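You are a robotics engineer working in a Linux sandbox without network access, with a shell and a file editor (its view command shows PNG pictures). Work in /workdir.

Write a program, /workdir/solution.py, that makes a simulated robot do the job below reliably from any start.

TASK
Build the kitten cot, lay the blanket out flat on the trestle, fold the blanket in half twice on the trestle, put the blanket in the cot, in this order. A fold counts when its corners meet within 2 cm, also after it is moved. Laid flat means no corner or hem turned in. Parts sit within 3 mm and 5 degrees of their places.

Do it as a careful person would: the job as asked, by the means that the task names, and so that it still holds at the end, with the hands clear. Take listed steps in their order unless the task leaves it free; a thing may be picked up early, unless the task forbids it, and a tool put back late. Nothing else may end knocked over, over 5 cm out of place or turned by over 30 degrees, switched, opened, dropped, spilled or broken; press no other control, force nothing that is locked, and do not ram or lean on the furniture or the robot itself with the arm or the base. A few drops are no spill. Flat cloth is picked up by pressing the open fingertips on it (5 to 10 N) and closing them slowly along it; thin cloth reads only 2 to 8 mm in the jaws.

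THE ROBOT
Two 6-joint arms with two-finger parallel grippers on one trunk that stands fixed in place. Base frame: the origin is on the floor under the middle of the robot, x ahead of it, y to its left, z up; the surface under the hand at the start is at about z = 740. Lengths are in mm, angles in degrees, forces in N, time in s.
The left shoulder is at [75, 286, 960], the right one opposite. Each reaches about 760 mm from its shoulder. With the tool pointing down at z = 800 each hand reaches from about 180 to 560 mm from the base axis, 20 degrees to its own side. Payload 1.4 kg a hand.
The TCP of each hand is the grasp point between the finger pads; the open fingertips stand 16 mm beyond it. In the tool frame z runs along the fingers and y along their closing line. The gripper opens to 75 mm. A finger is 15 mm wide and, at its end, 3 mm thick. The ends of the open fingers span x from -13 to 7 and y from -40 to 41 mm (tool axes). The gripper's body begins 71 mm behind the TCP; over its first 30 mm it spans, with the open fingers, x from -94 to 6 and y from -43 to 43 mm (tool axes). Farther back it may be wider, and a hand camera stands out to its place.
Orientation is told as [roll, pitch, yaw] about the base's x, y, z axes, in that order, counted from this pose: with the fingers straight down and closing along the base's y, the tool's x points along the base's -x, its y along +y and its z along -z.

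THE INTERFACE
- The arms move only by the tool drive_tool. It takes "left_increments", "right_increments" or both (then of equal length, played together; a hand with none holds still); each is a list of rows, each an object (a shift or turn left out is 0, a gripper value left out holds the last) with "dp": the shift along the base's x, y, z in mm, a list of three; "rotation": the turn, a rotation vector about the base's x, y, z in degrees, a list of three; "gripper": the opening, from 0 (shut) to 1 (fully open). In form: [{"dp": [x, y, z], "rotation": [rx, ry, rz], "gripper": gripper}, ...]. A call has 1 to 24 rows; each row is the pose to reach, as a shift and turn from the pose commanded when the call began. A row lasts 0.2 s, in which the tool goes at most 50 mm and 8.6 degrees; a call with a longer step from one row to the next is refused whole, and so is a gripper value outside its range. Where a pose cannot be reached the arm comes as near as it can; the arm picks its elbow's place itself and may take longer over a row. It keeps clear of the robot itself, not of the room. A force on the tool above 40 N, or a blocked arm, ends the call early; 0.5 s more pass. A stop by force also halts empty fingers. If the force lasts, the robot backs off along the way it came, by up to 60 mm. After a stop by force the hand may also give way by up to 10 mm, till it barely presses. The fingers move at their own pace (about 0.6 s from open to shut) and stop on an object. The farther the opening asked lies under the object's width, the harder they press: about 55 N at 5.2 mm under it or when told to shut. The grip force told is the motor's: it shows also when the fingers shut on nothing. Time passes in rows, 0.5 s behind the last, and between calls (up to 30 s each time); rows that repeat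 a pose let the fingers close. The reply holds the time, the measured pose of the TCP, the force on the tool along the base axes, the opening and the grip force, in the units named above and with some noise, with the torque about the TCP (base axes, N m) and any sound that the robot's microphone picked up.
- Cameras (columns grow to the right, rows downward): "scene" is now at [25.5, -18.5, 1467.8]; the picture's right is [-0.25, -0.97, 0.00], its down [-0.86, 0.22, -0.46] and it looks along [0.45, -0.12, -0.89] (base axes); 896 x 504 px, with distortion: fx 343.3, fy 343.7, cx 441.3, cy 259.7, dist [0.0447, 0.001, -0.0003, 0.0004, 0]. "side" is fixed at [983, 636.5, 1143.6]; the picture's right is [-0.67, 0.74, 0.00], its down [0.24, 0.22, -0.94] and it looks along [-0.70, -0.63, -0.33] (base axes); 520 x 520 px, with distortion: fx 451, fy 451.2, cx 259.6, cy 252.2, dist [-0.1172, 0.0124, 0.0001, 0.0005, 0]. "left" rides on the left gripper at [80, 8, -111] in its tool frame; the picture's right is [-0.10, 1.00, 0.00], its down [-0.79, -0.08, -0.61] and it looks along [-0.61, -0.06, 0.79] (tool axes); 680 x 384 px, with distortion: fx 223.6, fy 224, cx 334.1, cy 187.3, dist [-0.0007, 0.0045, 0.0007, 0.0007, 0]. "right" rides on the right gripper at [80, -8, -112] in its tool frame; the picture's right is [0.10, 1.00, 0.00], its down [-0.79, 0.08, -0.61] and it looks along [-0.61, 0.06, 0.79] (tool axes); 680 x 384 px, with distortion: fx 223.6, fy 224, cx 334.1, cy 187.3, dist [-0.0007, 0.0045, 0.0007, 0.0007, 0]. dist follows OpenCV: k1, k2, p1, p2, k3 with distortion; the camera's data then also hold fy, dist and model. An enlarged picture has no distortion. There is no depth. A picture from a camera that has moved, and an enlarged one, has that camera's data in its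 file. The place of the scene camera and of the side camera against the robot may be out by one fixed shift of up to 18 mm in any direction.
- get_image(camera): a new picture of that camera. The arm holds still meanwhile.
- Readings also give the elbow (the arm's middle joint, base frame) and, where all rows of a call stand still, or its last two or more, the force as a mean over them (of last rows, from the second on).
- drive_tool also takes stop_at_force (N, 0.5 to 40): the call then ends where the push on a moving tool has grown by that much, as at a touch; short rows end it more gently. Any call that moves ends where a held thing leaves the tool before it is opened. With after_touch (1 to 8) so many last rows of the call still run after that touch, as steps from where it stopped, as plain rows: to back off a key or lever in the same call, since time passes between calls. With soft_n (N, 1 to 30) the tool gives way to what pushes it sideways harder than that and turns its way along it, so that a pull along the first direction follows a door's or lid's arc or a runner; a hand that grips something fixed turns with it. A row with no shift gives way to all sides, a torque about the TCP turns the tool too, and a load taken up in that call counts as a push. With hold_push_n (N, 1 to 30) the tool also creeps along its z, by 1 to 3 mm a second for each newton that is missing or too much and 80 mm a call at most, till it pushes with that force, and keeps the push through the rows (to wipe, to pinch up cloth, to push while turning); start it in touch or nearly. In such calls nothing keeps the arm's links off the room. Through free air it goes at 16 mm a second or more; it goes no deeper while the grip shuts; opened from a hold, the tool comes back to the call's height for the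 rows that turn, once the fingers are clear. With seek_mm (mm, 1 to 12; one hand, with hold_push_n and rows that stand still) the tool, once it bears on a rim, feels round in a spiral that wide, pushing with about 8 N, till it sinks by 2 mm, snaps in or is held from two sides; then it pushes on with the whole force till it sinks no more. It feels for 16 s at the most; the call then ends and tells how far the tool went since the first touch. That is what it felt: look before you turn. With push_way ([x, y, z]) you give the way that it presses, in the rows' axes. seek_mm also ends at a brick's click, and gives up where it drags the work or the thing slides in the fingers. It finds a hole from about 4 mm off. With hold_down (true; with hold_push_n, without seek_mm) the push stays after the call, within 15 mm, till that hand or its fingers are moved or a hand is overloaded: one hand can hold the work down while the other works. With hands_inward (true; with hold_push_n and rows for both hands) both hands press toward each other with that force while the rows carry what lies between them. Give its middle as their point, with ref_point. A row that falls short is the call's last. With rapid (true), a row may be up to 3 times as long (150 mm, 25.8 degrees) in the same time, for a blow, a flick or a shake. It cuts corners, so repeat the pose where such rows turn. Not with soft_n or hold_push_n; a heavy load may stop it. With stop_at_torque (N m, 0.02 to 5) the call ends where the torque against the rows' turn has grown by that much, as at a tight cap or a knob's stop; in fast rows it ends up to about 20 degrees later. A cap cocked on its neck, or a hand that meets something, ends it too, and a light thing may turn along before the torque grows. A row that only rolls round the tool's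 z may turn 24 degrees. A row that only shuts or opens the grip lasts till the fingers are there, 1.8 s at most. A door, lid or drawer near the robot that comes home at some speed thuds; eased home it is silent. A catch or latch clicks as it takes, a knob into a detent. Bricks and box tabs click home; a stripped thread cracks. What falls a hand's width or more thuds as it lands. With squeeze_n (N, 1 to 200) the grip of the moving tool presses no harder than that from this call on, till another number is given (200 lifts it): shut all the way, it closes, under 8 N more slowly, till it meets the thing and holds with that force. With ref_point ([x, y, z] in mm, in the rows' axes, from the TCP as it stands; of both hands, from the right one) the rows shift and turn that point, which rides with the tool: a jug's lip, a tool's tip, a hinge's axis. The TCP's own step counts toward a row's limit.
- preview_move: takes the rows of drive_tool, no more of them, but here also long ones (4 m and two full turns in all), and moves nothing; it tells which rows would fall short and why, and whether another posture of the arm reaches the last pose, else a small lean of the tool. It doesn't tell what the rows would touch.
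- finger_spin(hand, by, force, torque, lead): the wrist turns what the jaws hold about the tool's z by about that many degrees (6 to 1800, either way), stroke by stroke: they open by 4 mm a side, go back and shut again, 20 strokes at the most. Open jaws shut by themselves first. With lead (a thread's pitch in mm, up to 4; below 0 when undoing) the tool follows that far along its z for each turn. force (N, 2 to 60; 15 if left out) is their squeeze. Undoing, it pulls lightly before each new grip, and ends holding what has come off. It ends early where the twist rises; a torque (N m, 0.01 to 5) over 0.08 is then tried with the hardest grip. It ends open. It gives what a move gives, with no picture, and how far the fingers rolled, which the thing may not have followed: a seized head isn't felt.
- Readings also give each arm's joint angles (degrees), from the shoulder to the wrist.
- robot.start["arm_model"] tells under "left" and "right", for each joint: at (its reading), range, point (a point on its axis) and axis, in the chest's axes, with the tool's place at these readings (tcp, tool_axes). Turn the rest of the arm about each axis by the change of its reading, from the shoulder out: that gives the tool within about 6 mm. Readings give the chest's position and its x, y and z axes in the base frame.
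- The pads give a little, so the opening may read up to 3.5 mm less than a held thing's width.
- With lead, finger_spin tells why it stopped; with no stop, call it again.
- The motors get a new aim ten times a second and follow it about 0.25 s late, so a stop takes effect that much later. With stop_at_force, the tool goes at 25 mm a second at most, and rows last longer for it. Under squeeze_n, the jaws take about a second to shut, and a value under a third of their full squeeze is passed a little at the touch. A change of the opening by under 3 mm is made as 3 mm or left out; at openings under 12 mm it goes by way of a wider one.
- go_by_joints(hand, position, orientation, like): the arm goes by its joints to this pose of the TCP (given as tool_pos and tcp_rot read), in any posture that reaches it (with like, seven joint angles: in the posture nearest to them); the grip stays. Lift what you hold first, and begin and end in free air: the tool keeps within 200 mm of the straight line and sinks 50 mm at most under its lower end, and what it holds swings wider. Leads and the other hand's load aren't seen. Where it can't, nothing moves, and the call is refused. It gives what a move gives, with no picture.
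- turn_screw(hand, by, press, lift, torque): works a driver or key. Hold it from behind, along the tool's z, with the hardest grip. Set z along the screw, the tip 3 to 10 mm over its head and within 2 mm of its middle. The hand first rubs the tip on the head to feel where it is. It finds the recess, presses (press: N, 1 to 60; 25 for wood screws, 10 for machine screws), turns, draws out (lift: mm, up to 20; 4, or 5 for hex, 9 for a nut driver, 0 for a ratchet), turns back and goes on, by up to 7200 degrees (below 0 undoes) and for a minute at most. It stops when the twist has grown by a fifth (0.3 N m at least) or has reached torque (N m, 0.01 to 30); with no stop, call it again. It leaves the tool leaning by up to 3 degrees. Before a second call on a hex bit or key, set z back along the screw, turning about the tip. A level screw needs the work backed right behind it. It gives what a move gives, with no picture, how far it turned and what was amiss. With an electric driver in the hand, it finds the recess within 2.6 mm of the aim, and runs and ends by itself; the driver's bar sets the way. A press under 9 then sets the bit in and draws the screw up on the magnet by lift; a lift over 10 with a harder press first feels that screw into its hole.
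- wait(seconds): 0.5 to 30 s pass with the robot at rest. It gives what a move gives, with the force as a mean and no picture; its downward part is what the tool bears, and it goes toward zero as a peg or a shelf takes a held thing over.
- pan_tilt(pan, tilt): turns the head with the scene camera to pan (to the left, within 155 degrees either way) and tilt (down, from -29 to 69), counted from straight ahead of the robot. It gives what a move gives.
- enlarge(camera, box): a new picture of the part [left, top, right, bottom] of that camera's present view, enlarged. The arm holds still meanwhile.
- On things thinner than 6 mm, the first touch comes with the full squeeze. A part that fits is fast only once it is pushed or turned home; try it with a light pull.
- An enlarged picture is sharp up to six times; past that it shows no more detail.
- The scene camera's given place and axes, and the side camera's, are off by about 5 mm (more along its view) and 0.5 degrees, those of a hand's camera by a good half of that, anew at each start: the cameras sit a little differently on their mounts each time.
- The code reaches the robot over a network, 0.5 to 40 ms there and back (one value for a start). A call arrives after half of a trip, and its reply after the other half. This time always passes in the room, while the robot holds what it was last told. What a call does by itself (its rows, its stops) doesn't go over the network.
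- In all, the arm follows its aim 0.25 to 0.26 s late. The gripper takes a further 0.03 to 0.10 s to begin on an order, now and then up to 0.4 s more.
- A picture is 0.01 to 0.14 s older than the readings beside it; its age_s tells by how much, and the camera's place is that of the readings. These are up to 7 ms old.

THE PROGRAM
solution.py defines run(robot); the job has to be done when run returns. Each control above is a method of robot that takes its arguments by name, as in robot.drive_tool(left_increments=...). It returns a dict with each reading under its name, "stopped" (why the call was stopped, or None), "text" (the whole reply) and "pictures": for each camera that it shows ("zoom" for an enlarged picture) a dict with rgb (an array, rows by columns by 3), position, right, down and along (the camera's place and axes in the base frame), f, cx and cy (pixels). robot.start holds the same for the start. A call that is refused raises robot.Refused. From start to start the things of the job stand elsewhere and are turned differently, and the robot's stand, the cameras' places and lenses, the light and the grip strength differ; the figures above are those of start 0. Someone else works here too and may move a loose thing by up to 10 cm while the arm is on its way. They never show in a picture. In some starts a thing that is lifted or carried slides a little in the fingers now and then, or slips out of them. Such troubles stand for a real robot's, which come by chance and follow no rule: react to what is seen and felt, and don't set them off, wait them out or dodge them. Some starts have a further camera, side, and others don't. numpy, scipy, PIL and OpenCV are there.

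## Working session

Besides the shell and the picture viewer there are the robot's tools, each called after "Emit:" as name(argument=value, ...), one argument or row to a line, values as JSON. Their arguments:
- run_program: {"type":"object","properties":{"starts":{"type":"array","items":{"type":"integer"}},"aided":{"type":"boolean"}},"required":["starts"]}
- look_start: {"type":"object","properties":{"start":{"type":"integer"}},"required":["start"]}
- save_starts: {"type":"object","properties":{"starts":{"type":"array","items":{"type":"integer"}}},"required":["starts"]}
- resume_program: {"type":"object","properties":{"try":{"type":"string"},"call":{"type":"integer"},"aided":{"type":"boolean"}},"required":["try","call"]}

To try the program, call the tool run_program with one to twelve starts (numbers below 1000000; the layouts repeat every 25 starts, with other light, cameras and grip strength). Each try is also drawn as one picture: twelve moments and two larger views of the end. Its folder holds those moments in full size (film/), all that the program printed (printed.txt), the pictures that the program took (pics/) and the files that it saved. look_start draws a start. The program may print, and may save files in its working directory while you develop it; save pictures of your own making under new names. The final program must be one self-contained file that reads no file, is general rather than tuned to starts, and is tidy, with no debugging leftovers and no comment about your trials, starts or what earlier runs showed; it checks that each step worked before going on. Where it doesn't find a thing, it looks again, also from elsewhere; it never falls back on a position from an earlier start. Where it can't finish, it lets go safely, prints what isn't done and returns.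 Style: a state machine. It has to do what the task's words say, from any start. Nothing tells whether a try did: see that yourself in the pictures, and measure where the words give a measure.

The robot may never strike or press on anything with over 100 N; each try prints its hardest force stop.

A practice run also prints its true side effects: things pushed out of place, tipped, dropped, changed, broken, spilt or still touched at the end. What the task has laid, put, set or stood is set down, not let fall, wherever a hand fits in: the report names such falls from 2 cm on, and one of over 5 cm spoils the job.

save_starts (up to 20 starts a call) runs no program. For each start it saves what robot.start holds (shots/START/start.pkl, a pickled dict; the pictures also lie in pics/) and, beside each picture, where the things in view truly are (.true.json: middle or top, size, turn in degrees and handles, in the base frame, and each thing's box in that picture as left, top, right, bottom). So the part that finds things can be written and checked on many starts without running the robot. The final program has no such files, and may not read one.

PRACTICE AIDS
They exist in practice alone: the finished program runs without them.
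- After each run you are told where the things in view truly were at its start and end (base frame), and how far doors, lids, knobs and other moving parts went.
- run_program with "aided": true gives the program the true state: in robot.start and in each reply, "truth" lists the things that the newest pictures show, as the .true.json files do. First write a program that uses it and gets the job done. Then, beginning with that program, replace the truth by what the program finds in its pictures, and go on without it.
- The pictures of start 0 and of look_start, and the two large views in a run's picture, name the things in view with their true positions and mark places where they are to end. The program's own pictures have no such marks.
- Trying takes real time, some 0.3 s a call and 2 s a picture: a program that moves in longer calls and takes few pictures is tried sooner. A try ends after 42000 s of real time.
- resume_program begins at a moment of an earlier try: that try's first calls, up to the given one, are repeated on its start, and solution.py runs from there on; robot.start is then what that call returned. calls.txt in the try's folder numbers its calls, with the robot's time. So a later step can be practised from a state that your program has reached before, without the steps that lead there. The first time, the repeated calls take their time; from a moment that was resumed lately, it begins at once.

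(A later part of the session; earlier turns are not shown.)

```bash
cd /workdir && cat src/j_job.py src/f_reach.py
```

```text
# ---------------------------------------------------------------- the job

class State(enum.Enum):
    """The steps of the job in their order, each with the number of times that it may be begun."""

    SURVEY = "find the things", 3
    FETCH_BOARD = "take the boards from the rack", 10
    PASS_BOARD = "pass the boards from hand to hand", 16
    INSERT_BOARD = "slide the boards into the cot's posts", 10
    CHECK_BOARD = "check that the boards are seated", 10
    MAKE_ROOM = "make room for the blanket", 14
    SPREAD = "lay the blanket out flat", 40
    FOLD_ONCE = "fold the blanket in half", 24
    FOLD_TWICE = "fold the blanket in half again", 20
    DRAW_COT_NEAR = "draw the cot up to the blanket", 16
    TUCK_IN = "put the blanket in the cot", 10
    CHECK_BED = "check that the blanket lies folded in the cot", 14
    TIDY_UP = "slide the cot and the rack back", 4
    INSPECT = "check how the blanket lies", 150
    WITHDRAW = "take the hands clear", 3
    DONE = "", 0

    def __init__(self, task, attempts):
        self.task, self.attempts = task, attempts


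FOLDED = 205, 265
# How a step needs the blanket to lie: its size, and how far the sides and the corners may be from that.
NEEDS = {State.FOLD_ONCE: ((392, 515), 14, 13), State.FOLD_TWICE: ((200, 525), 30, 30),
         State.DRAW_COT_NEAR: (FOLDED, 40, 35), State.TUCK_IN: (FOLDED, 40, 35)}


class Job:
    """The state machine: each state has a method that does its step, checks it and names the next state."""

    def __init__(self, robot):
        self.rig = Rig(robot)
        self.scene = Scene(self.rig)
        self.builder, self.cloth = Builder(self.rig, self.scene), Cloth(self.rig, self.scene)
        self.spreader, self.folder = Spreader(self.cloth), Folder(self.cloth)
        self.begun, self.setbacks = dict.fromkeys(State, 0), dict.fromkeys(State, 0)
        self.homes = self.outline = self.due = None
        self.roomy = self.folded = False

    def run(self, state=State.SURVEY):
        while self.begun[state] < state.attempts:
            self.begun[state] += 1
            trace("STATE", state.name, job=(self, state))
            try:
                following = getattr(self, state.name.lower())()
                self.setbacks[state], state = 0, following
            except Exception as trouble:
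                print("Could not %s: %s." % (state.task, trouble))
                trace("", why(trouble), quiet=True)
                self.setbacks[state] += 1
                state = self.recover(state)
        if state is not State.DONE:
            self.give_up(state)

    def recover(self, state):
        """Gets the hands into a safe state after a setback, and names the state to go on from."""
        if state in (State.FETCH_BOARD, State.PASS_BOARD, State.INSERT_BOARD):
            self.builder.back_off()
            return State.PASS_BOARD if self.builder.holder else State.CHECK_BOARD if self.builder.placed else State.FETCH_BOARD
        if state in (State.MAKE_ROOM, State.DRAW_COT_NEAR, State.TIDY_UP):
            self.builder.back_off()
        if state in (State.SPREAD, State.FOLD_ONCE, State.FOLD_TWICE, State.TUCK_IN):
            self.cloth.put_down()
            return State.INSPECT
        return state

    def give_up(self, state):
            if self.builder.holder:
                self.builder.put_back(self.board())
            self.scene.rest(which=2)
        steps = list(State)
        print("Not done: %s." % "; ".join(step.task for step in steps[steps.index(state):-1]))

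    def board(self):
        return next(name for name in BOARDS if name not in self.scene.seated)

    def survey(self):
        self.scene.survey()
        self.homes = {name: getattr(self.scene, name) for name in ("cot", "rack", "leaflet")}
        return State.FETCH_BOARD

    def fetch_board(self):
        scene, name = self.scene, self.board()
        if self.setbacks[State.FETCH_BOARD]:
            scene.rest(which=2)
            scene.find_cot()
            self.rig.look()
            scene.seek_rack([other for other in BOARDS if other not in scene.seated])
        self.builder.bring_within_reach(name)
        self.builder.fetch(name)
        return State.PASS_BOARD

    def pass_board(self):
        if self.builder.can_insert(self.board()):
            return State.INSERT_BOARD
        self.builder.pass_on(self.board())
        return State.PASS_BOARD

    def insert_board(self):
        self.builder.insert(self.board())
        return State.CHECK_BOARD

    def check_board(self):
        self.builder.check_seat(self.board())
        return State.FETCH_BOARD if len(self.scene.seated) < len(BOARDS) else State.MAKE_ROOM

    def make_room(self):
        """Slides the rack, the leaflet and the cot aside as far as the flat blanket needs it."""
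        scene, cloth = self.scene, self.cloth
        aside = shift(-100 * scene.table[:3, 1]) @ self.homes["cot"]
        scene.find_cot()
        if scene.heap and scene.room(scene.heap[0][:3, 3], rack=None, leaflet=None) < 0:
            scene.heap = None
        cloth.choose_spot(cot=aside, rack=None, leaflet=nudge(self.homes["leaflet"], scene.table)[1])
        spot = Boxes([(cloth.spot, np.r_[HEM - 500 * EZ, HEM + 500 * EZ])])

        def crowded(cot):
            return max(min(45, spot.distance(apply(aside, COT_RIM)).min()) - spot.distance(apply(cot, COT_RIM)).min(), 0)

        if spot.distance(apply(scene.rack, RACK)).min() < 70 and self.setbacks[State.MAKE_ROOM] < 2:
            scene.find_empty_rack()
            places = np.concatenate([frame(turn(EZ, yaw) @ scene.rack[:3, :3], scene.places(15, 40)) for yaw in range(-30, 31, 15)])
            points = apply(places, RACK)
            costs = (np.maximum(120 - spot.distance(points).min(1), 0) + astray(places, scene.rack, RACK) / 4
                     + 1e3 * ~(scene.on_table(points, 10) & (scene.room(points, rack=None) > 40) & (points[..., 0] > 230)).all(1))
            self.builder.slide_rack(places[np.argsort(costs)[:200]])
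        if spot.distance(apply(scene.leaflet, FOOT_LINE)).min() < 40 and astray(scene.leaflet, self.homes["leaflet"], FOOT_LINE) < 10:
            self.builder.nudge_leaflet()
        for allowed in (8, 12, 20):
            if crowded(scene.cot) > allowed and self.setbacks[State.MAKE_ROOM] < 3:
                self.builder.drag_cot(lambda cot: crowded(cot) / 5 + astray(cot, self.homes["cot"]) / 60, 4000, 160)
        cloth.choose_spot()
        self.roomy, self.due = True, State.FOLD_ONCE
        return State.INSPECT

    def inspect(self):
        """Goes on to the step that is due if the blanket lies as that step needs it, or else lays it out anew."""
        self.outline, state = self.cloth.look(), self.due
        if state in NEEDS and self.setbacks[state] < 2:
            size, *allowed = NEEDS[state]
            if np.less(misfit(self.outline, self.cloth.way(), size), allowed).all():
                return state
        self.setbacks.update(dict.fromkeys(NEEDS, 0))
        return State.SPREAD if self.roomy else State.MAKE_ROOM

    def shape(self):
        return self.outline, rectangle(self.outline, self.cloth.way())

    def spread(self):
        afresh, self.folded, self.due = self.folded or self.setbacks[State.SPREAD] % 3 == 2, False, State.FOLD_ONCE
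        self.spreader.spread(self.outline, afresh)
        return State.INSPECT

    def fold_once(self):
        self.folder.fold_once(*self.shape())
        self.folded, self.due = True, State.FOLD_TWICE
        return State.INSPECT

    def fold_twice(self):
        self.folder.fold_twice(*self.shape())
        self.due = State.DRAW_COT_NEAR
        return State.INSPECT

    def draw_cot_near(self):
        """Slides the cot to where both hands reach into it."""
        scene, transfer, self.roomy = self.scene, Transfer(*self.shape()), False
        scene.find_cot()
        places = np.concatenate([frame(turn(EZ, yaw) @ self.homes["cot"][:3, :3], scene.places(10, 150)) for yaw in range(-14, 8, 7)])
        places = places[np.abs(norm(places[:, :3, 3] - self.outline.points.mean(0)) - 330) < 60]
        places = places[self.builder.free_for_cot(places, 30)]
        self.builder.steer_cot(min(places, key=lambda cot: transfer.strain(cot) + astray(cot, scene.cot) / 100), 22)
        self.due = State.TUCK_IN
        return State.INSPECT

    def tuck_in(self):
        self.due = None
        self.builder.spared = self.folder.tuck_in(*self.shape())
        return State.CHECK_BED

    def check_bed(self):
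        """Checks that the blanket lies within the rails and is about as large as it was on the trestle."""
        outline = self.cloth.look(apply(self.scene.cot, COT_RIM))
        self.scene.find_cot()
        rim = apply(inverse(self.scene.cot), outline.picture.raised(outline.points, TABLE_Z + COT_FLOOR + 20))
        trace("bed", rim.min(0), rim.max(0), enclosed(rim) / np.prod(FOLDED))
        if (np.abs(rim[:, :2]) < (150, 175)).all() and 0.75 < enclosed(rim) / np.prod(FOLDED) < 1.1:
            return State.TIDY_UP
        return State.INSPECT

    def tidy_up(self):
        scene, homes = self.scene, self.homes
        scene.heap = None
        scene.find_cot()
        self.builder.steer_cot(homes["cot"], 25)
        for allowed in (20, 30):
            if astray(scene.rack, homes["rack"], RACK) > allowed:
                scene.find_empty_rack()
                self.builder.slide_rack([homes["rack"]])
        return State.WITHDRAW

    def withdraw(self):
        self.scene.rest(which=2)
        return State.DONE


def run(robot):
    Job(robot).run()


# ---------------------------------------------------------------- choosing the hand's attitude along a path

def attitudes(twists, sways, nods):
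    """Turns of the tool about the vertical, about its closing line and across that line."""
    angles = block(twists, sways, nods)
    return angles, Rotation.from_euler("ZXY", angles[:, [0, 2, 1]], True).as_matrix() @ DOWN


def pinching(nod):
    return attitudes(np.arange(-50, 51, 10), np.arange(-55, 56, 5), (nod - 4, nod, nod + 4))


FREE = attitudes(np.arange(-90, 91, 15), *[(-110, -95, -80, -65, -50, -36, -24, -12, 0, 12, 24, 36, 50, 65, 80, 95, 110)] * 2)


class Station:
    """A point on a fingertip path.

    closing is the heading of the jaws' closing line and nod how far the fingers should point that way;
    care weighs leaving that attitude: by twisting, by swaying about the closing line and by nodding.
    Where the point can't be reached, it may give by so many mm toward the middle of the arm's range.
    shown are points that the arm should not hide from the head camera; drop is how far it must be free to sink.
    """

    flips = (0, 1)

    def __init__(self, point, closing, nod=0.0, care=(0.2, 0.2, 0.2), choices=FREE, opening=0.0, margin=12.0,
                 back=0.0, give=240, shown=None, sway=0.0, drop=0.0):
        self.point, self.closing, self.nod, self.care = np.asarray(point, float), closing, nod, care
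        self.choices, self.opening, self.margin, self.back, self.give = choices, opening, margin, back, give
        self.shown, self.sway, self.drop = shown, sway, drop

    def options(self, rig, hand, boxes, flip):
        """The postures that may serve, and their costs; flip turns the hand by half a turn."""
        angles, turns = self.choices
        turns = turn(EZ, self.closing - 90) @ turns
        easier = unit(at_height(ARM_BASE[hand] + 300 * EX, min(self.point[2], 1100)) - self.point)
        for give in range(0, self.give + 1, 15):
            poses = frame(turns @ turn(EZ, 180 * flip), self.point + give * easier - turns @ (TIP + self.back * EY))
            joints, slack = rig.solve(hand, poses)
            costs = (((angles - (0, self.sway, self.nod)) * self.care / 20) ** 2).sum(1) + (np.maximum(14 - slack, 0) / 8) ** 2
            order = np.argsort(costs)
            order = order[slack[order] > 4][:600]
            joints, poses, costs = joints[order], poses[order], costs[order] + give / 3
            balls = arm_balls(hand, joints, self.opening)
            room = np.minimum.reduce([clearance(balls, boxes), clearance(arm_balls(hand, joints, fingers=False), TABLE_TOP),
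                                      3 * (apply(poses, [(-96, 0, -45)])[:, 0, 2] - TABLE_Z - 10)]) - self.margin
            if self.drop:
                room = np.minimum(room, clearance((balls[0] - self.drop * EZ, balls[1]), boxes))
            if (room > 0).any():
                break
        if self.shown is not None:
            costs += np.clip(25 - sight(rig.view.eye, self.shown, balls), 0, 50).sum(1) / 12
        return joints[room > 0], (costs + (np.maximum(20 - room, 0) / 14) ** 2)[room > 0]


def arm_gap(hand, joints, others):
    return between(arm_balls(hand, joints, 50), arm_balls(OTHER[hand], others, 50))


def jostling(gaps):
    return (np.maximum(60 - gaps, 0) / 20) ** 2 + (np.maximum(38 - gaps, 0) / 3) ** 2


def best_path(hand, options, start, others):
    """The best postures among the options of a row of stations, and their cost; others are the other arm's postures."""
    layers, totals, before = [], np.zeros(1), None if start is None else start[None]
    for index, (joints, costs) in enumerate(options):
        if not len(joints):
            return np.inf, None
        if others is not None:
            costs = costs + jostling(arm_gap(hand, joints, others[index]))
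        joints, costs = joints[np.argsort(costs)[:250]], np.sort(costs)[:250]
        steps = np.zeros((1, len(joints))) if before is None else (((joints - before[:, None]) / 50) ** 2).sum(-1)
        layers.append((joints, np.argmin(totals[:, None] + steps, 0)))
        totals, before = (totals[:, None] + steps).min(0) + costs, joints
    path, best = [], np.argmin(totals)
    for joints, back in reversed(layers):
        path.insert(0, joints[best])
        best = back[best]
    return totals.min(), np.array(path)


def plan_paths(rig, stations, boxes, flips=None, crowded=False):
    """Paths for one hand or for two that keep clear of each other: (cost, {hand: poses}, {hand: flip}).

    With flips given, the hands already hold something and go on from where they are.
    With crowded, a hand that has no stations can't make way.
    """
    options = {hand: {flip: [station.options(rig, hand, boxes, flip) for station in row]
                      for flip in ([flips[hand]] if flips else row[-1].flips)} for hand, row in stations.items()}
    still = {OTHER[hand]: np.tile(rig.posture(OTHER[hand]), (len(row), 1)) for hand, row in stations.items() if crowded}

    def plan(hand, others):
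        return min((best_path(hand, row, rig.posture(hand) if flips else None, others) + (flip,)
                    for flip, row in options[hand].items()), key=lambda found: found[0])

    def in_turn(hands):
        costs, postures, chosen = {}, dict(still), {}
        for hand in hands:
            costs[hand], postures[hand], chosen[hand] = plan(hand, postures.get(OTHER[hand]))
            if postures[hand] is None:
                return np.inf, {}, {}, np.inf
        paths, gap = {hand: tool_pose(hand, joints) for hand, joints in postures.items()}, np.inf
        if len(paths) == 2:
            gap = arm_gap("left", *(solve_arm(hand, dense(paths[hand], 4))[0] for hand in HANDS)).min()
        cost = sum(costs.values()) + jostling(gap) if gap > 20 else np.inf
        return cost, {hand: paths[hand] for hand in stations}, chosen, gap

    best = in_turn(stations)
    if len(stations) == 2 and best[3] < 70:
        best = min(in_turn(HANDS * 2), in_turn(HANDS[::-1] * 2), key=lambda found: found[0])
    return best[:3]
```

```bash
cd /workdir && cat src/d_rig.py; for r in 099 100 101 102 103 104 105; do echo == $r; grep -v '^   #' runs/${r}_start12/log.txt | cut -c1-220; done
```

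```text
# ---------------------------------------------------------------- the robot

class Trouble(Exception):
    """A step did not work out."""


class Stopped(Trouble):
    """The robot ended a move early."""


class Unseen(Trouble):
    """A thing was not found in the pictures."""


class Calibration:
    """How an arm's readings differ from where it is: a shift, and a zero and a gain for each joint."""

    SPREAD = np.r_[12, 12, 6, 0.5, 0.5, 0.5, 3, 3, 3, np.full(6, 0.008)]
    MIDDLE = np.array([0, 30, 90, 40, 0, 0])

    def __init__(self, hand, values=np.zeros(15)):
        self.hand, self.values = hand, values

    def _error(self, joints):
        return self.values[3:9] + self.values[9:] * (joints - self.MIDDLE)

    def joints(self, told):
        joints = solve_arm(self.hand, shift(self.values[:3]) @ told)[0]
        return joints + self._error(joints)

    def told(self, joints):
        return shift(-self.values[:3]) @ tool_pose(self.hand, joints - self._error(joints))


class Rig:
    """Moves the arms to absolute poses and takes pictures, both corrected by what it has measured."""

    ROW_MM, ROW_DEGREES, ROWS = 46.0, 7.8, 24
    STIFFNESS = np.array([80.0, 80.0, 80.0, 10.0, 10.0, 10.0]) * 1000

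    def __init__(self, robot):
        self.robot = robot
        self.reading = robot.start
        self.calibration = {hand: Calibration(hand) for hand in HANDS}
        self.bias = unbiased(HANDS)
        self.command = {hand: self.told(hand) for hand in HANDS}
        self.sent, self.goal, self.queue = dict(self.command), dict(self.command), []
        self.opening = {hand: self.gap(hand) for hand in HANDS}
        self.load = {hand: () for hand in HANDS}
        self.gains, self.correction = np.ones(3), np.eye(4)
        self.view = Picture(robot.start["pictures"]["scene"])
        self.hand_views = {hand: Picture(robot.start["pictures"][hand], correction=inverse(self.told(hand)))
                           for hand in HANDS}

    def told(self, hand):
        rotation = Rotation.from_euler("xyz", self.reading[hand + "_tcp_rot"], True).as_matrix()
        return frame(rotation @ DOWN, self.reading[hand + "_tool_pos"])

    def solve(self, hand, poses):
        joints, slack = solve_arm(hand, poses)
        return joints, np.minimum(slack, solve_arm(hand, self.calibration[hand].told(joints))[1])

    def joints(self, hand):
        return self.calibration[hand].joints(self.told(hand))

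    def pose(self, hand):
        return tool_pose(hand, self.joints(hand))

    def gap(self, hand):
        return self.reading[hand + "_finger_gap"]

    def posture(self, hand):
        return solve_arm(hand, self.goal[hand])[0]

    def balls(self, hand):
        return arm_balls(hand, self.posture(hand), self.opening[hand], self.load[hand])

    def lean(self, hand, force):
        """The added bias with which the soft joints push with a force at the fingertips."""
        tips = tip(tool_pose(hand, self.posture(hand) + np.r_[np.zeros((1, 6)), 0.1 * np.eye(6)]))
        return np.degrees((tips[1:] - tips[0]) / np.radians(0.1) @ force / self.STIFFNESS)

    def play(self, paths, grips=None, pace=1.0, bias=None, rows=1, more=False, **options):
        """Plays joint paths of equal length together, easing in and out.

        grips gives a hand's opening, or its openings spread over the move; bias the joint angles
        by which the command is to lie past the path's end. With more, the move goes out with the next one.
        """
        bias = {hand: (bias or {}).get(hand, self.bias[hand]) for hand in paths}
        motor, effort = {}, 1e-6
        for hand, path in paths.items():
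            aims = solve_arm(hand, self.calibration[hand].told(path))[0]
            first = solve_arm(hand, self.command[hand])[0] - aims[0]
            motor[hand] = np.clip(aims + np.linspace(first, bias[hand], len(path)), *MOTOR_RANGE[hand].T)
            poses = tool_pose(hand, motor[hand])
            turns = Rotation.from_matrix(poses[1:, :3, :3] @ poses[:-1, :3, :3].swapaxes(1, 2)).magnitude()
            effort = np.maximum.reduce([effort + 0 * turns, np.degrees(turns) / self.ROW_DEGREES,
                                        norm(np.diff(poses[:, :3, 3], axis=0)) / self.ROW_MM / pace,
                                        np.abs(np.diff(motor[hand], axis=0)).max(1) / 12.0])
        spent = np.r_[0, np.cumsum(effort)]
        rows = max(rows, int(np.ceil(spent[-1] + min(2.0, 1.5 * np.sqrt(spent[-1])))))
        speeds = np.minimum(np.minimum(np.arange(1, rows + 1), np.arange(rows, 0, -1)), 3)
        while spent[-1] * speeds.max() / speeds.sum() > 1:
            speeds = np.insert(speeds, len(speeds) // 2, speeds.max())
        marks = spent[-1] * np.cumsum(speeds) / speeds.sum()
        rows = [{} for _ in marks]
        for hand, path in paths.items():
            track = tool_pose(hand, np.stack([np.interp(marks, spent, q) for q in motor[hand].T], 1))
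            grip = np.ravel((grips or {}).get(hand, self.opening[hand]))
            openings = np.interp(np.linspace(0, 1, len(marks) + 1)[1:], np.linspace(0, 1, len(grip)), grip)
            for row, pose, opening in zip(rows, track, openings):
                row[hand] = pose, opening
            self.command[hand], self.opening[hand] = rows[-1][hand]
            self.goal[hand], self.bias[hand] = tool_pose(hand, path[-1]), bias[hand]
        self.queue += rows
        while self.queue and not more:
            self._send(options)

    def _send(self, options):
        rows, self.queue = self.queue[:self.ROWS], self.queue[self.ROWS:]
        hands = [hand for hand in HANDS if any(hand in row for row in rows)]
        increments = {}
        for hand in hands:
            start, step = self.sent[hand], {"dp": [0, 0, 0]}
            for row in rows:
                if hand in row:
                    pose, opening = row[hand]
                    step = {"dp": (pose[:3, 3] - start[:3, 3]).round(3).tolist(),
                            "rotation": turn_vector(pose[:3, :3] @ start[:3, :3].T).round(3).tolist(),
                            "gripper": float(np.clip(opening / 75.0, 0, 1))}
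                    self.sent[hand] = pose
                increments.setdefault(hand + "_increments", []).append(step)
        try:
            self.reading = self.robot.drive_tool(**increments, **options)
            stop = self.reading["stopped"]
        except self.robot.Refused as refusal:
            stop = "a move was refused: %s" % refusal
        if stop or "out of reach" in self.reading["text"]:
            self.queue = []
            for hand in HANDS:
                self.stand(hand)
            raise Stopped(stop or "a pose was out of reach")

    def stand(self, hand):
        """Commands a hand to where it is, so that its command is known again after a stop."""
        pose, reading = self.told(hand), self.reading
        with contextlib.suppress(self.robot.Refused):
            self.reading = self.robot.go_by_joints(hand=hand, position=reading[hand + "_tool_pos"],
                                                   orientation=reading[hand + "_tcp_rot"], like=reading[hand + "_joint angles"])
        trace("stand", hand, self.reading is not reading, apart(pose, self.told(hand)))
        self.sent[hand] = self.command[hand] = pose
        self.goal[hand], self.bias[hand] = tool_pose(hand, self.calibration[hand].joints(pose)), np.zeros(6)
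        self.opening[hand] = self.gap(hand) * (self.reading[hand + "_grasp_force"] < 10)

    def move(self, goals, grips=None, **options):
        """Moves hands in straight lines, each to a pose or through equally many poses."""
        self.play({hand: solve_arm(hand, dense([self.goal[hand], *np.reshape(goal, (-1, 4, 4))]))[0]
                   for hand, goal in goals.items()}, grips, **options)

    def stay(self, hands, grips=None, **options):
        self.move({hand: self.goal[hand] for hand in hands}, grips, **options)

    def sag(self, hands, share=1.0):
        """The bias that takes out what leaves the hands off their goals."""
        return {hand: np.clip(self.bias[hand] + share * (self.posture(hand) - self.joints(hand)),
                              -MOST_BIAS, MOST_BIAS) for hand in hands}

    def settle(self, hands, tolerance=2.0, rounds=3):
        probes = np.array([(0, 0, 16), (60, 0, 0), (0, 60, 0)])
        for _ in range(rounds):
            off = [hand for hand in hands
                   if norm(apply(self.goal[hand], probes) - apply(self.pose(hand), probes)).max() > tolerance]
            if off:
                self.stay(off, bias=self.sag(off))

    def detours(self, hand, start, end):
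        """Pairs of postures to pass on the way: the straight way first, then ever wider ones."""
        rng, thirds, ends = np.random.default_rng(0), np.linspace(start, end, 4)[1:3], tool_pose(hand, np.array([start, end]))
        yield thirds
        for attempt in range(1, 300):
            lift = np.array([0, -1, -0.3, 0, 0, 0]) * min(attempt, 4) * 6
            stray = (rng.normal(size=6) + 0.5 * rng.normal(size=(2, 6))) * min(max(attempt - 4, 0) ** 0.7 * 2, 40)
            stops = np.clip(thirds + lift + stray, *(MOTOR_RANGE[hand] + (6, -6)).T)
            yield stops
            aside = shift(rng.normal((0, 0, 40), min(30 + 2 * attempt, 110), (2, 3)))
            joints, slack = self.solve(hand, aside @ ends @ shift(-50 * EZ))
            yield np.where(slack[:, None] > 5, joints, stops)

    def route(self, hand, end, boxes, opening, margin):
        """A clear joint path to a posture; None if there is none."""
        start, other = self.posture(hand), self.balls(OTHER[hand])

        def room(path):
            balls = arm_balls(hand, path, opening, self.load[hand])
            return np.minimum(clearance(balls, boxes), between(balls, other) - 14)

        shares = np.linspace(0, 1, 49)
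        ends = np.minimum(room(np.array([start, end])) - 2, margin)
        needed = np.interp(shares, [0, 0.25, 0.75, 1], [ends[0], margin, margin, ends[1]])
        if between(arm_balls(hand, end, opening), other) < -15:
            return None
        for stops in self.detours(hand, start, end):
            path = np.stack([np.interp(shares, np.linspace(0, 1, 4), q) for q in np.r_[[start], stops, [end]].T], 1)
            wrists = arm_points(hand, path)[0][:, 3] - ARM_BASE[hand]
            ahead = wrists[:, 0] * np.cos(np.radians(path[:, 0])) + wrists[:, 1] * np.sin(np.radians(path[:, 0]))
            if ahead.min() > min(80, ahead[0] - 1, ahead[-1] - 1) and (room(path) >= needed).all():
                return path
        return None if margin < 15 else self.route(hand, end, boxes, opening, margin / 2)

    def travel(self, goals, boxes, grips=None, **options):
        """Takes hands through free air to poses, together where their ways are clear of each other."""
        openings = {**self.opening, **(grips or {})}
        paths = {hand: self.route(hand, solve_arm(hand, pose)[0], boxes, openings[hand], 26) for hand, pose in goals.items()}
        paths = {hand: path for hand, path in paths.items() if path is not None}
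        if not paths:
            raise Trouble("no clear way for the arm")
        if len(paths) == 2:
            gaps = between(*(arm_balls(hand, paths[hand], 75, self.load[hand]) for hand in HANDS))
            if gaps.min() < min(35, gaps[0] - 2, gaps[-1] - 2):
                paths.popitem()
        self.play(paths, grips, bias=unbiased(hand for hand in paths if not len(self.load[hand])), **options)
        if len(paths) < len(goals):
            self.travel({hand: pose for hand, pose in goals.items() if hand not in paths}, boxes, grips, **options)

    def look(self):
        self.view = Picture(self.robot.get_image(camera="scene")["pictures"]["scene"], self.gains, self.correction)
        return self.view

    def close_up(self, points, margin=4, camera="scene"):
        view, gains, correction = self.view, self.gains, self.correction
        if camera in HANDS:
            view, gains, correction = self.hand_views[camera], 1.0, self.pose(camera) @ inverse(self.told(camera))
            points = apply(inverse(self.pose(camera)), points)
        pixels = view.pixels(points)
        low = np.clip(pixels.min(0) - margin, 0, view.size - 20)
        high = np.clip(pixels.max(0) + margin, low + 20, view.size)
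        reply = self.robot.enlarge(camera=camera, box=[int(v) for v in np.r_[low, high]])
        return Picture(reply["pictures"]["zoom"], gains, correction)


def unbiased(hands):
    return {hand: np.zeros(6) for hand in hands}


def dense(poses, steps=8):
    """Tool poses between the given ones, with the fingertips going in straight lines."""
    ends = np.asarray(poses) @ shift(TIP)
    between_them = [blend(a, b, (i + 1) / steps) for a, b in zip(ends, ends[1:]) for i in range(steps)]
    return np.array([ends[0]] + between_them) @ shift(-TIP)
== 099
BEGIN Mon Jan  4 09:09:07 2027 t2(robot,mode='edge')
[104 t=206.4 r=2] OFFstart [7, 4, 3] [16, 11, 8] [-9, -6, 20] z 3 max 30 [30.4, 29.6] d001_OFFstart.jpg
[107 t=220.2 r=43] turned [(array([18.9,  5.2,  3.8]), array([ 0. , -0.4, -0.9])), (array([ 6.1, -3.9,  6.2]), array([ 0.2,  0.4, -0.9]))] 
[110 t=224.4 r=57] blanket 0.27 TRUE [[657, 144, 753], [622, 140, 762], [641, 133, 743], [648, 138, 746]] 0.25 d002_blanket.jpg
[112 t=224.4 r=58] OFFturned [7, 5, 3] [16, 11, 10] [-19, 7, 19] z 3 max 35 [30.4, 29.6] d003_OFFturned.jpg
[114 t=231.9 r=76] pressed [(array([0.5, 0.8, 2.5]), array([ 0.1, -0.4, -0.9])), (array([ 1.3, -1.1,  1.8]), array([ 0.2,  0.2, -1. ]))] 
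[118 t=237.0 r=122] pinched [('l', 8.0, array([ 0, -1, 43])), ('r', 9.7, array([-1,  2, 40]))] CORNER [[193, 12, -21]] CORNER [[196, 155, -18]] d004_pinched.jpg
[120 t=237.0 r=125] OFFnip [5, 6, 3] [14, 12, 10] [-19, 4, 19] z 3 max 34 [8.0, 9.7] d005_OFFnip.jpg
[125 t=245.9 r=192] OFFhang [20, -2, 9] [22, -10, 14] [29, 21, 75] z 50 max 35 [7.2, 9.3] d006_OFFhang.jpg
[125 t=245.9 r=192] z [array([ 0.7, -0.5, -0.5]), array([ 0.7,  0.5, -0.5])] 
[129 t=253.6 r=252] OFFlaid [4, 4, 6] [12, -18, 9] [-34, 14, 15] z 3 max 56 [7.0, 9.1] d007_OFFlaid.jpg
[129 t=253.6 r=252] z [array([ 0.2, -0.7, -0.7]), array([ 0.4, -0.1, -0.9])] 
[132 t=260.6 r=272] blanket 0.28 TRUE [[673, 102, 752], [633, 142, 758], [663, 122, 743], [668, 125, 749]] 0.27 d008_blanket.jpg
[134 t=260.6 r=273] OFFend [4, 4, 6] [13, -18, 9] [-33, 15, 15] z 3 max 56 [45.2, 44.6] d009_OFFend.jpg
END
== 100
BEGIN Mon Jan  4 09:14:12 2027 t2(robot,mode='corner')
[104 t=206.4 r=1] OFFstart [7, 4, 3] [16, 11, 8] [-9, -6, 20] z 3 max 30 [30.4, 29.6] d001_OFFstart.jpg
[107 t=220.0 r=45] turned [(array([19.9,  5.1,  3.1]), array([ 0. , -0.4, -0.9])), (array([ 5.5, -4. ,  6.1]), array([ 0.2,  0.4, -0.9]))] 
[110 t=224.6 r=59] blanket 0.27 TRUE [[659, 142, 753], [625, 138, 762], [643, 131, 743], [649, 136, 746]] 0.25 d002_blanket.jpg
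[112 t=224.6 r=60] OFFturned [6, 5, 3] [16, 11, 10] [-18, 7, 19] z 3 max 34 [30.4, 29.6] d003_OFFturned.jpg
[115 t=236.4 r=83] pressed [(array([0.6, 0.2, 1.6]), array([ 0.1, -0. , -1. ])), (array([ 1. , -0.7,  1.3]), array([-0.1,  0.3, -1. ]))] 
[119 t=241.2 r=129] pinched [('l', 8.6, array([ 0,  0, 42])), ('r', 9.1, array([-1,  0, 38]))] CORNER [[125, 155, -20]] CORNER [[245, -36, -16]] d004_pinched.jpg
[121 t=241.2 r=131] OFFnip [6, 6, 3] [14, 13, 10] [-18, 3, 19] z 3 max 33 [8.6, 9.1] d005_OFFnip.jpg
[126 t=250.0 r=199] OFFhang [14, 3, 7] [20, 4, 25] [13, 32, 70] z 61 max 34 [8.0, 8.6] d006_OFFhang.jpg
[126 t=250.0 r=199] z [array([ 0.8, -0.4, -0.5]), array([ 0.7,  0.5, -0.4])] 
[130 t=257.7 r=267] OFFlaid [1, 4, 5] [-7, 2, 15] [-42, 28, 16] z 3 max 50 [7.8, 8.2] d007_OFFlaid.jpg
[130 t=257.7 r=267] z [array([ 0.3, -0.1, -1. ]), array([ 0.1,  0.5, -0.8])] 
[133 t=263.6 r=290] blanket 0.28 TRUE [[667, 95, 758], [639, 127, 759], [674, 92, 743], [676, 96, 748]] 0.27 d008_blanket.jpg
[135 t=263.6 r=291] OFFend [1, 4, 5] [-7, 2, 15] [-41, 28, 16] z 3 max 49 [45.4, 44.6] d009_OFFend.jpg
END
== 101
BEGIN Mon Jan  4 09:23:20 2027 t3(robot,pin=7)
[105 t=216.3 r=16] pin [-1.6  1.5 12.2] [ 0.7 -0.5 -0.5] 
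[110 t=224.2 r=69] pressed 63.50 tips [[-63, 0, -1], [0, 0, 12]] C [[-54, -8, 3], [-61, -7, 4], [-70, -7, 3], [-41, -9, 22]] 
[113 t=225.9 r=81] closing 47.50 tips [[-47, 0, 0], [-2, 2, 13]] C [[-44, -8, 4], [-49, -8, 5], [-52, -8, 3], [-40, -6, 27]] 
[116 t=227.8 r=95] closing 31.70 tips [[-30, 0, 0], [-2, 5, 14]] C [[-30, -6, 9], [-34, -6, 9], [-37, -7, 5], [-33, -1, 37]] 
[118 t=230.5 r=112] stand left True (np.float64(0.5916079783099676), np.float64(0.11500104063827976)) 
[119 t=231.2 r=115] stand right True (np.float64(0.547722557505161), np.float64(0.31558199112282564)) 
[122 t=233.5 r=130] pinched [('r', 9.3, array([ 1, -7, 47]))] CORNER [[-7, -7, 1], [-9, -7, -1], [-9, -7, 1], [-23, -1, 24]] d001_pinched.jpg
[122 t=233.5 r=130] scoop d002_scoop.jpg
[125 t=235.1 r=140] OFFnip [1, 1, 0] [1, 1, -3] [16, 4, 23] z 49 max 16 [0.0, 9.3] d003_OFFnip.jpg
[128 t=244.3 r=194] pressed [(array([ 3.1, -4.4,  0.6]), array([ 0.3,  0.2, -0.9]))] 
[131 t=248.2 r=223] pinched [('l', 8.7, array([-16,  -9,  39]))] CORNER [[-160, 126, 9], [-162, 126, 6], [-162, 126, 9]] d004_pinched.jpg
[136 t=257.2 r=293] OFFhang [-1, 1, 2] [0, 2, 0] [6, 0, 28] z 230 max 7 [8.6, 8.7] d005_OFFhang.jpg
[136 t=257.2 r=293] z [array([ 0.2,  0.1, -1. ]), array([-0.1,  0.4, -0.9])] {'right': 0, 'left': 0} 
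[139 t=262.9 r=336] OFFlaid [0, 2, 2] [1, 2, 0] [9, 0, 29] z 26 max 9 [8.6, 8.7] d006_OFFlaid.jpg
[139 t=262.9 r=336] z [array([ 0.1, -0.2, -1. ]), array([ 0.1,  0.5, -0.8])] 
[144 t=273.0 r=378] blanket 0.27 TRUE [[540, -100, 746], [531, -83, 764], [536, -82, 743], [535, -94, 744]] 0.25 d007_blanket.jpg
[146 t=273.0 r=380] OFFend [12, -1, 1] [18, 4, 3] [1, -5, 21] z 3 max 19 [75.0, 30.4] d008_OFFend.jpg
END
== 102
BEGIN Mon Jan  4 09:30:08 2027 t3(robot,pin=0,step=9,press=12)
[108 t=220.0 r=18] pressed 63.60 tips [[-62, 0, -1], [1, 0, 8]] C [[-38, 1, 2], [-46, 0, 6], [-54, 0, 23], [-24, 0, 18]] 
[111 t=221.0 r=25] closing 48.10 tips [[-46, 0, -1], [1, 0, 9]] C [[-39, 0, 2], [-47, 0, 6], [-55, 1, 23], [-26, 0, 18]] 
[114 t=222.1 r=30] closing 30.40 tips [[-29, 0, -1], [0, 0, 8]] C [[-37, 1, 1], [-36, 0, 6], [-41, 0, 23], [-24, 1, 20]] 
[116 t=224.7 r=42] stand left True (np.float64(0.1414213562372462), np.float64(0.0)) 
[117 t=225.4 r=46] stand right True (np.float64(1.5427248620541492), np.float64(0.29838994798309176)) 
[120 t=232.3 r=83] pinched [('r', 8.4, array([ 3, -4, 51]))] CORNER [[-8, 0, 0], [-10, 3, 13], [-23, 4, 27], [-30, -1, -47]] d001_pinched.jpg
[120 t=232.3 r=83] scoop d002_scoop.jpg
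[122 t=232.3 r=85] OFFnip [-16, -13, 49] [-2, -8, 75] [-13, -15, 61] z 4 max 20 [30.4, 8.4] d003_OFFnip.jpg
[125 t=240.2 r=140] pressed [(array([-1.6,  0.4, -1.7]), array([ 0.3,  0.2, -0.9]))] 
[128 t=244.1 r=170] pinched [('l', 7.0, array([-15,  -8,  39]))] CORNER [[-160, 132, 13]] d004_pinched.jpg
[133 t=253.6 r=245] OFFhang [195, -51, 210] [202, -48, 240] [199, -55, 221] z 20 max 207 [6.7, 8.4] d005_OFFhang.jpg
[133 t=253.6 r=245] z [array([ 0.2,  0.1, -1. ]), array([-0.1,  0.4, -0.9])] {'right': 0, 'left': 0} 
[136 t=259.2 r=292] OFFlaid [208, 116, 24] [221, 118, 52] [210, 112, 36] z 3 max 250 [6.7, 8.4] d006_OFFlaid.jpg
[136 t=259.2 r=292] z [array([ 0.1, -0.2, -1. ]), array([ 0.1,  0.5, -0.8])] 
[141 t=274.0 r=377] blanket 0.26 TRUE [[536, -93, 748], [523, -66, 757], [391, 142, 743], [528, -90, 743]] 0.25 d007_blanket.jpg
[143 t=274.0 r=379] OFFend [232, 137, 0] [235, 145, 5] [208, 132, 14] z 3 max 276 [74.7, 30.0] d008_OFFend.jpg
END
== 103
BEGIN Mon Jan  4 09:37:17 2027 t3(robot,see=0,pin=7,step=19)
[105 t=216.2 r=15] pin [-4.1  6.5 13.4] [ 0.5 -0.5 -0.7] 
[108 t=225.5 r=52] pressed [(array([ 0.3, -2.1,  1.2]), array([ 0.2,  0.5, -0.9]))] 
[111 t=230.2 r=80] pinched [('r', 2.7, array([-3,  1, 40]))] CORNER [[-8, -9, 2], [-12, -24, 29], [-49, -11, -37], [-60, -11, -30]] d001_pinched.jpg
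[114 t=232.2 r=92] OFFnip [9, 7, 7] [-31, -26, 39] [-34, -10, 58] z 3 max 51 [0.0, 2.7] d002_OFFnip.jpg
[117 t=241.1 r=136] pressed [(array([-1.7, -0.9, -1.6]), array([ 0.3,  0.2, -0.9]))] 
[120 t=245.1 r=160] pinched [('l', 8.4, array([-17,  -7,  38]))] CORNER [[-156, 100, 19]] d003_pinched.jpg
[125 t=254.2 r=218] OFFhang [13, 26, 9] [220, -17, 191] [209, -36, 198] z 39 max 220 [8.2, 2.7] d004_OFFhang.jpg
[125 t=254.2 r=218] z [array([ 0.2,  0.1, -1. ]), array([-0.1,  0.4, -0.9])] {'right': 0, 'left': 0} 
[128 t=259.9 r=258] OFFlaid [16, 27, 4] [234, 169, 20] [218, 172, 23] z 5 max 288 [8.2, 2.5] d005_OFFlaid.jpg
[128 t=259.9 r=258] z [array([ 0.1, -0.2, -1. ]), array([ 0.1,  0.5, -0.8])] 
[133 t=280.2 r=358] blanket 0.25 TRUE [[530, -77, 743], [517, -43, 749], [344, 176, 745], [371, 159, 749]] 0.24 d006_blanket.jpg
[135 t=280.2 r=359] OFFend [17, 27, 4] [253, 185, -2] [219, 173, 4] z 5 max 314 [75.0, 30.0] d007_OFFend.jpg
END
== 104
BEGIN Mon Jan  4 09:43:45 2027 t3(robot,see=0,pin=7,step=15,depth=58,gap=42)
[105 t=216.5 r=17] pin [-1.2  2.4 12.4] [ 0.7 -0.5 -0.5] 
[108 t=224.4 r=66] pressed [(array([-0.8, -1.1, -0.2]), array([ 0.2,  0.4, -0.9]))] 
[111 t=229.1 r=103] pinched [('r', 8.7, array([-1,  0, 40]))] CORNER [[-8, -10, 2], [-9, -10, 0], [-9, -10, 2], [-26, -5, 27]] d001_pinched.jpg
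[114 t=231.1 r=117] OFFnip [1, 1, 0] [1, 1, -3] [18, 7, 25] z 43 max 19 [0.0, 8.7] d002_OFFnip.jpg
[117 t=240.3 r=166] pressed [(array([ 0.1, -0. , -1.6]), array([ 0.3,  0.2, -0.9]))] 
[120 t=244.7 r=195] pinched [('l', 6.8, array([-16,  -7,  37]))] CORNER [[-145, 122, 5], [-147, 121, 5]] d003_pinched.jpg
[125 t=253.5 r=246] OFFhang [0, 1, 3] [2, 2, 0] [10, 1, 31] z 230 max 10 [6.7, 8.0] d004_OFFhang.jpg
[125 t=253.5 r=246] z [array([ 0.2,  0.1, -1. ]), array([-0.1,  0.6, -0.8])] {'right': 0, 'left': 0} 
[128 t=259.3 r=281] OFFlaid [0, 0, 2] [2, 0, 0] [9, 5, 32] z 25 max 10 [6.7, 8.0] d005_OFFlaid.jpg
[128 t=259.3 r=281] z [array([ 0.1, -0.2, -1. ]), array([ 0.1,  0.5, -0.8])] 
[133 t=269.4 r=322] blanket 0.28 TRUE [[539, -89, 743], [540, -70, 764], [531, -73, 743], [539, -81, 743]] 0.26 d006_blanket.jpg
[135 t=269.4 r=324] OFFend [8, 8, 0] [16, 8, 0] [-3, 9, 21] z 3 max 19 [74.7, 30.2] d007_OFFend.jpg
END
== 105
BEGIN Mon Jan  4 09:49:35 2027 t3(robot,see=0,pin=7,step=14,depth=44,press=11,nod0=20,nod=45)
[105 t=216.3 r=14] pin [-1.3  1.  11.9] [ 0.7 -0.5 -0.5] 
[108 t=224.1 r=47] pressed [(array([ 0.7, -3.2, -1.1]), array([ 0.1,  0.4, -0.9]))] 
[111 t=229.0 r=77] pinched [('r', 6.7, array([-1,  0, 40]))] CORNER [[-9, -8, 2], [-8, -10, 0], [-15, -5, 15], [-45, -10, -35]] d001_pinched.jpg
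[114 t=230.7 r=91] OFFnip [-28, -23, 36] [-26, -24, 39] [-19, -23, 52] z 4 max 36 [0.0, 6.7] d002_OFFnip.jpg
[117 t=240.1 r=144] pressed [(array([ 0.4, -1.3, -1.4]), array([ 0.3,  0.2, -0.9]))] 
[120 t=243.9 r=169] pinched [('l', 8.6, array([-15,  -9,  39]))] CORNER [[-158, 123, 0]] d003_pinched.jpg
[125 t=252.2 r=209] OFFhang [177, -94, 197] [180, -95, 200] [187, -93, 215] z 30 max 208 [8.4, 6.1] d004_OFFhang.jpg
[125 t=252.2 r=209] z [array([ 0.2,  0.1, -1. ]), array([-0.2,  0.6, -0.7])] {'right': 0, 'left': 0} 
[128 t=257.3 r=236] OFFlaid [194, 83, 18] [196, 82, 22] [203, 84, 37] z 3 max 219 [8.4, 4.9] d005_OFFlaid.jpg
[128 t=257.3 r=236] z [array([ 0.3, -0. , -1. ]), array([-0. ,  0.7, -0.7])] 
[133 t=267.9 r=275] blanket 0.26 TRUE [[533, -88, 745], [531, -73, 760], [431, 132, 743], [527, -79, 743]] 0.25 d006_blanket.jpg
[135 t=267.9 r=277] OFFend [211, 96, 0] [220, 102, 2] [205, 100, 17] z 3 max 242 [75.0, 29.4] d007_OFFend.jpg
END
```

```bash
cd /workdir && cat dev/off_t3.py; sed -n 95,207p src/a_base.py; cat dev/sol_queue.py dev/sol_loop.py
```

```text
import sys; sys.path.insert(0,'/workdir/dev')
import lib,copy
from lib import *
g,j,st=lib._Old(open(f'/workdir/runs/098_start{sys.argv[1]}/cp{sys.argv[2]}.pkl','rb')).load(); r=Ideal(); r.P=dict(g.sent); g.robot=r; c,f=j.cloth,j.folder
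scoop_trial(f,*j.shape())
               for hand, limits in JOINT_RANGE.items()}
MOST_BIAS = np.array([3.0, 4.0, 4.0, 9.0, 9.0, 12.0])


def about(axis, angles):
    """Rotations about one of the three axes, for an array of angles in radians."""
    i, j = (axis + 1) % 3, (axis + 2) % 3
    matrices = np.zeros(np.shape(angles) + (3, 3))
    matrices[..., axis, axis] = 1.0
    matrices[..., i, i] = matrices[..., j, j] = np.cos(angles)
    matrices[..., j, i], matrices[..., i, j] = np.sin(angles), -np.sin(angles)
    return matrices


def arm_points(hand, joints):
    """Shoulder, elbow and the two wrist joints, and the tool's pose, for one posture or many."""
    swing, shoulder, elbow, wrist, bend, roll = np.moveaxis(np.radians(joints), -1, 0)
    plane = about(2, swing)
    points = [ARM_BASE[hand] + SHOULDER * plane[..., 0]]
    for length, angle in ((UPPER_ARM, shoulder), (FOREARM, shoulder + elbow - np.radians(FOREARM_KINK)),
                          (WRIST, shoulder + elbow + wrist)):
        points.append(points[-1] + length * (plane @ about(1, angle))[..., 2])
    rotation = plane @ about(1, shoulder + elbow + wrist - np.pi) @ about(0, bend) @ about(2, roll) @ DOWN
    return np.stack(points, -2), frame(rotation, points[-1] + rotation @ WRIST_TO_TCP)


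def tool_pose(hand, joints):
    return arm_points(hand, joints)[1]


def tip(poses):
    return poses[..., :3, 3] + poses[..., :3, :3] @ TIP


def solve_arm(hand, poses):
    """Joint angles for one tool pose or many, and the slack (degrees) to the nearest limit."""
    rotation = poses[..., :3, :3]
    x, y, z = np.moveaxis(poses[..., :3, 3] - rotation @ WRIST_TO_TCP - ARM_BASE[hand], -1, 0)
    swing = np.arctan2(y, x)
    c, s = np.cos(swing)[..., None], np.sin(swing)[..., None]
    m = rotation @ DOWN
    ahead, across = c * m[..., 0, :] + s * m[..., 1, :], c * m[..., 1, :] - s * m[..., 0, :]
    pitch = np.arctan2(ahead[..., 2], m[..., 2, 2])
    bend = -np.arcsin(np.clip(across[..., 2], -1, 1))
    roll = np.arctan2(across[..., 0], across[..., 1])
    out, up = np.hypot(x, y) - SHOULDER + WRIST * np.sin(pitch), z + WRIST * np.cos(pitch)
    span = np.hypot(out, up)
    knee = np.arccos(np.clip((span ** 2 - UPPER_ARM ** 2 - FOREARM ** 2) / (2 * UPPER_ARM * FOREARM), -1, 1))
    shoulder = np.arctan2(out, up) - np.arctan2(FOREARM * np.sin(knee), UPPER_ARM + FOREARM * np.cos(knee))
    elbow = knee + np.radians(FOREARM_KINK)
    joints = np.degrees(np.stack([swing, shoulder, elbow, pitch + np.pi - shoulder - elbow, bend, roll], -1))
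    limits = JOINT_RANGE[hand]
    slack = np.minimum(joints - limits[:, 0], limits[:, 1] - joints).min(-1)
    return joints, np.minimum(slack, (UPPER_ARM + FOREARM - span) / 2.0)


# ---------------------------------------------------------------- pictures

class Picture:
    """A picture with its camera: maps between pixels and the base frame."""

    def __init__(self, data, gains=(1.0, 1.0, 1.0), correction=np.eye(4)):
        self.rgb = np.asarray(data["rgb"], np.float32) * np.float32(gains)
        axes = Rotation.from_matrix(np.array([data["right"], data["down"], data["along"]]).T)
        self.pose = correction @ frame(axes.as_matrix(), data["position"])
        self.focal = np.array([data["f"], data.get("fy", data["f"])], float)
        self.middle = np.array([data["cx"], data["cy"]], float)
        self.lens = np.array(data.get("dist", np.zeros(5)), float)
        self.size = np.array(self.rgb.shape[1::-1])
        self.hidden = np.zeros(self.rgb.shape[:2], bool)

    @property
    def eye(self):
        return self.pose[:3, 3]

    def _distort(self, p):
        k1, k2, p1, p2, k3 = self.lens
        x, y = p[..., 0], p[..., 1]
        r2 = x * x + y * y
        gain = 1 + r2 * (k1 + r2 * (k2 + r2 * k3))
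        return np.stack([x * gain + 2 * p1 * x * y + p2 * (r2 + 2 * x * x),
                         y * gain + 2 * p2 * x * y + p1 * (r2 + 2 * y * y)], -1)

    def pixels(self, points):
        local = (np.asarray(points, float) - self.eye) @ self.pose[:3, :3]
        flat = local[..., :2] / np.maximum(local[..., 2], 0.2 * norm(local[..., :2]) + 1e-6)[..., None]
        return (self._distort(flat) if self.lens.any() else flat) * self.focal + self.middle

    def rays(self, pixels):
        seen = flat = (np.asarray(pixels, float) - self.middle) / self.focal
        for _ in range(8 if self.lens.any() else 0):
            flat = flat + 0.9 * (seen - self._distort(flat))
        return unit(np.concatenate([flat, np.ones(flat.shape[:-1] + (1,))], -1) @ self.pose[:3, :3].T)

    def on_level(self, pixels, z):
        rays = self.rays(pixels)
        return self.eye + rays * ((z - self.eye[2]) / np.minimum(rays[..., 2], -1e-3))[..., None]

    def raised(self, points, z):
        """The points at a height that look the same as the given ones."""
        return self.on_level(self.pixels(points), z)

    def shows(self, pixels, margin=0):
        return np.all((pixels >= margin) & (pixels <= self.size - 1 - margin), -1)


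def sample(image, pixels):
    """Values of an image at fractional pixels of any shape; zero outside."""
    flat = np.asarray(pixels, np.float32).reshape(-1, 2)
    count = len(flat)
    flat = np.concatenate([flat, np.zeros((1024 - count % 1024, 2), np.float32)]).reshape(-1, 1024, 2)
    values = cv2.remap(image, flat, None, cv2.INTER_LINEAR)
    return values.reshape((-1,) + image.shape[2:])[:count].reshape(np.shape(pixels)[:-1] + image.shape[2:])
import sys; sys.path.insert(0,'/workdir/dev')
from lib import *
@guard
def run(robot):
    VERBOSE[0]=False; exec(pop(),{**globals(),'robot':robot}); log('END')
import sys; sys.path.insert(0,'/workdir/dev')
from lib import *
@guard
def run(robot):
    VERBOSE[0]=False; CAP[0]=700; VARY.update({'s1l,s1r':[((15,45),(15,45)),((15,80),(15,80))],'s2r':[(15,45),(36,70)],'wall':[117,122]})
    Job.tidy_up=lambda j:State.INSPECT
    whole(robot,'MAKE_ROOM'); log('END')
```

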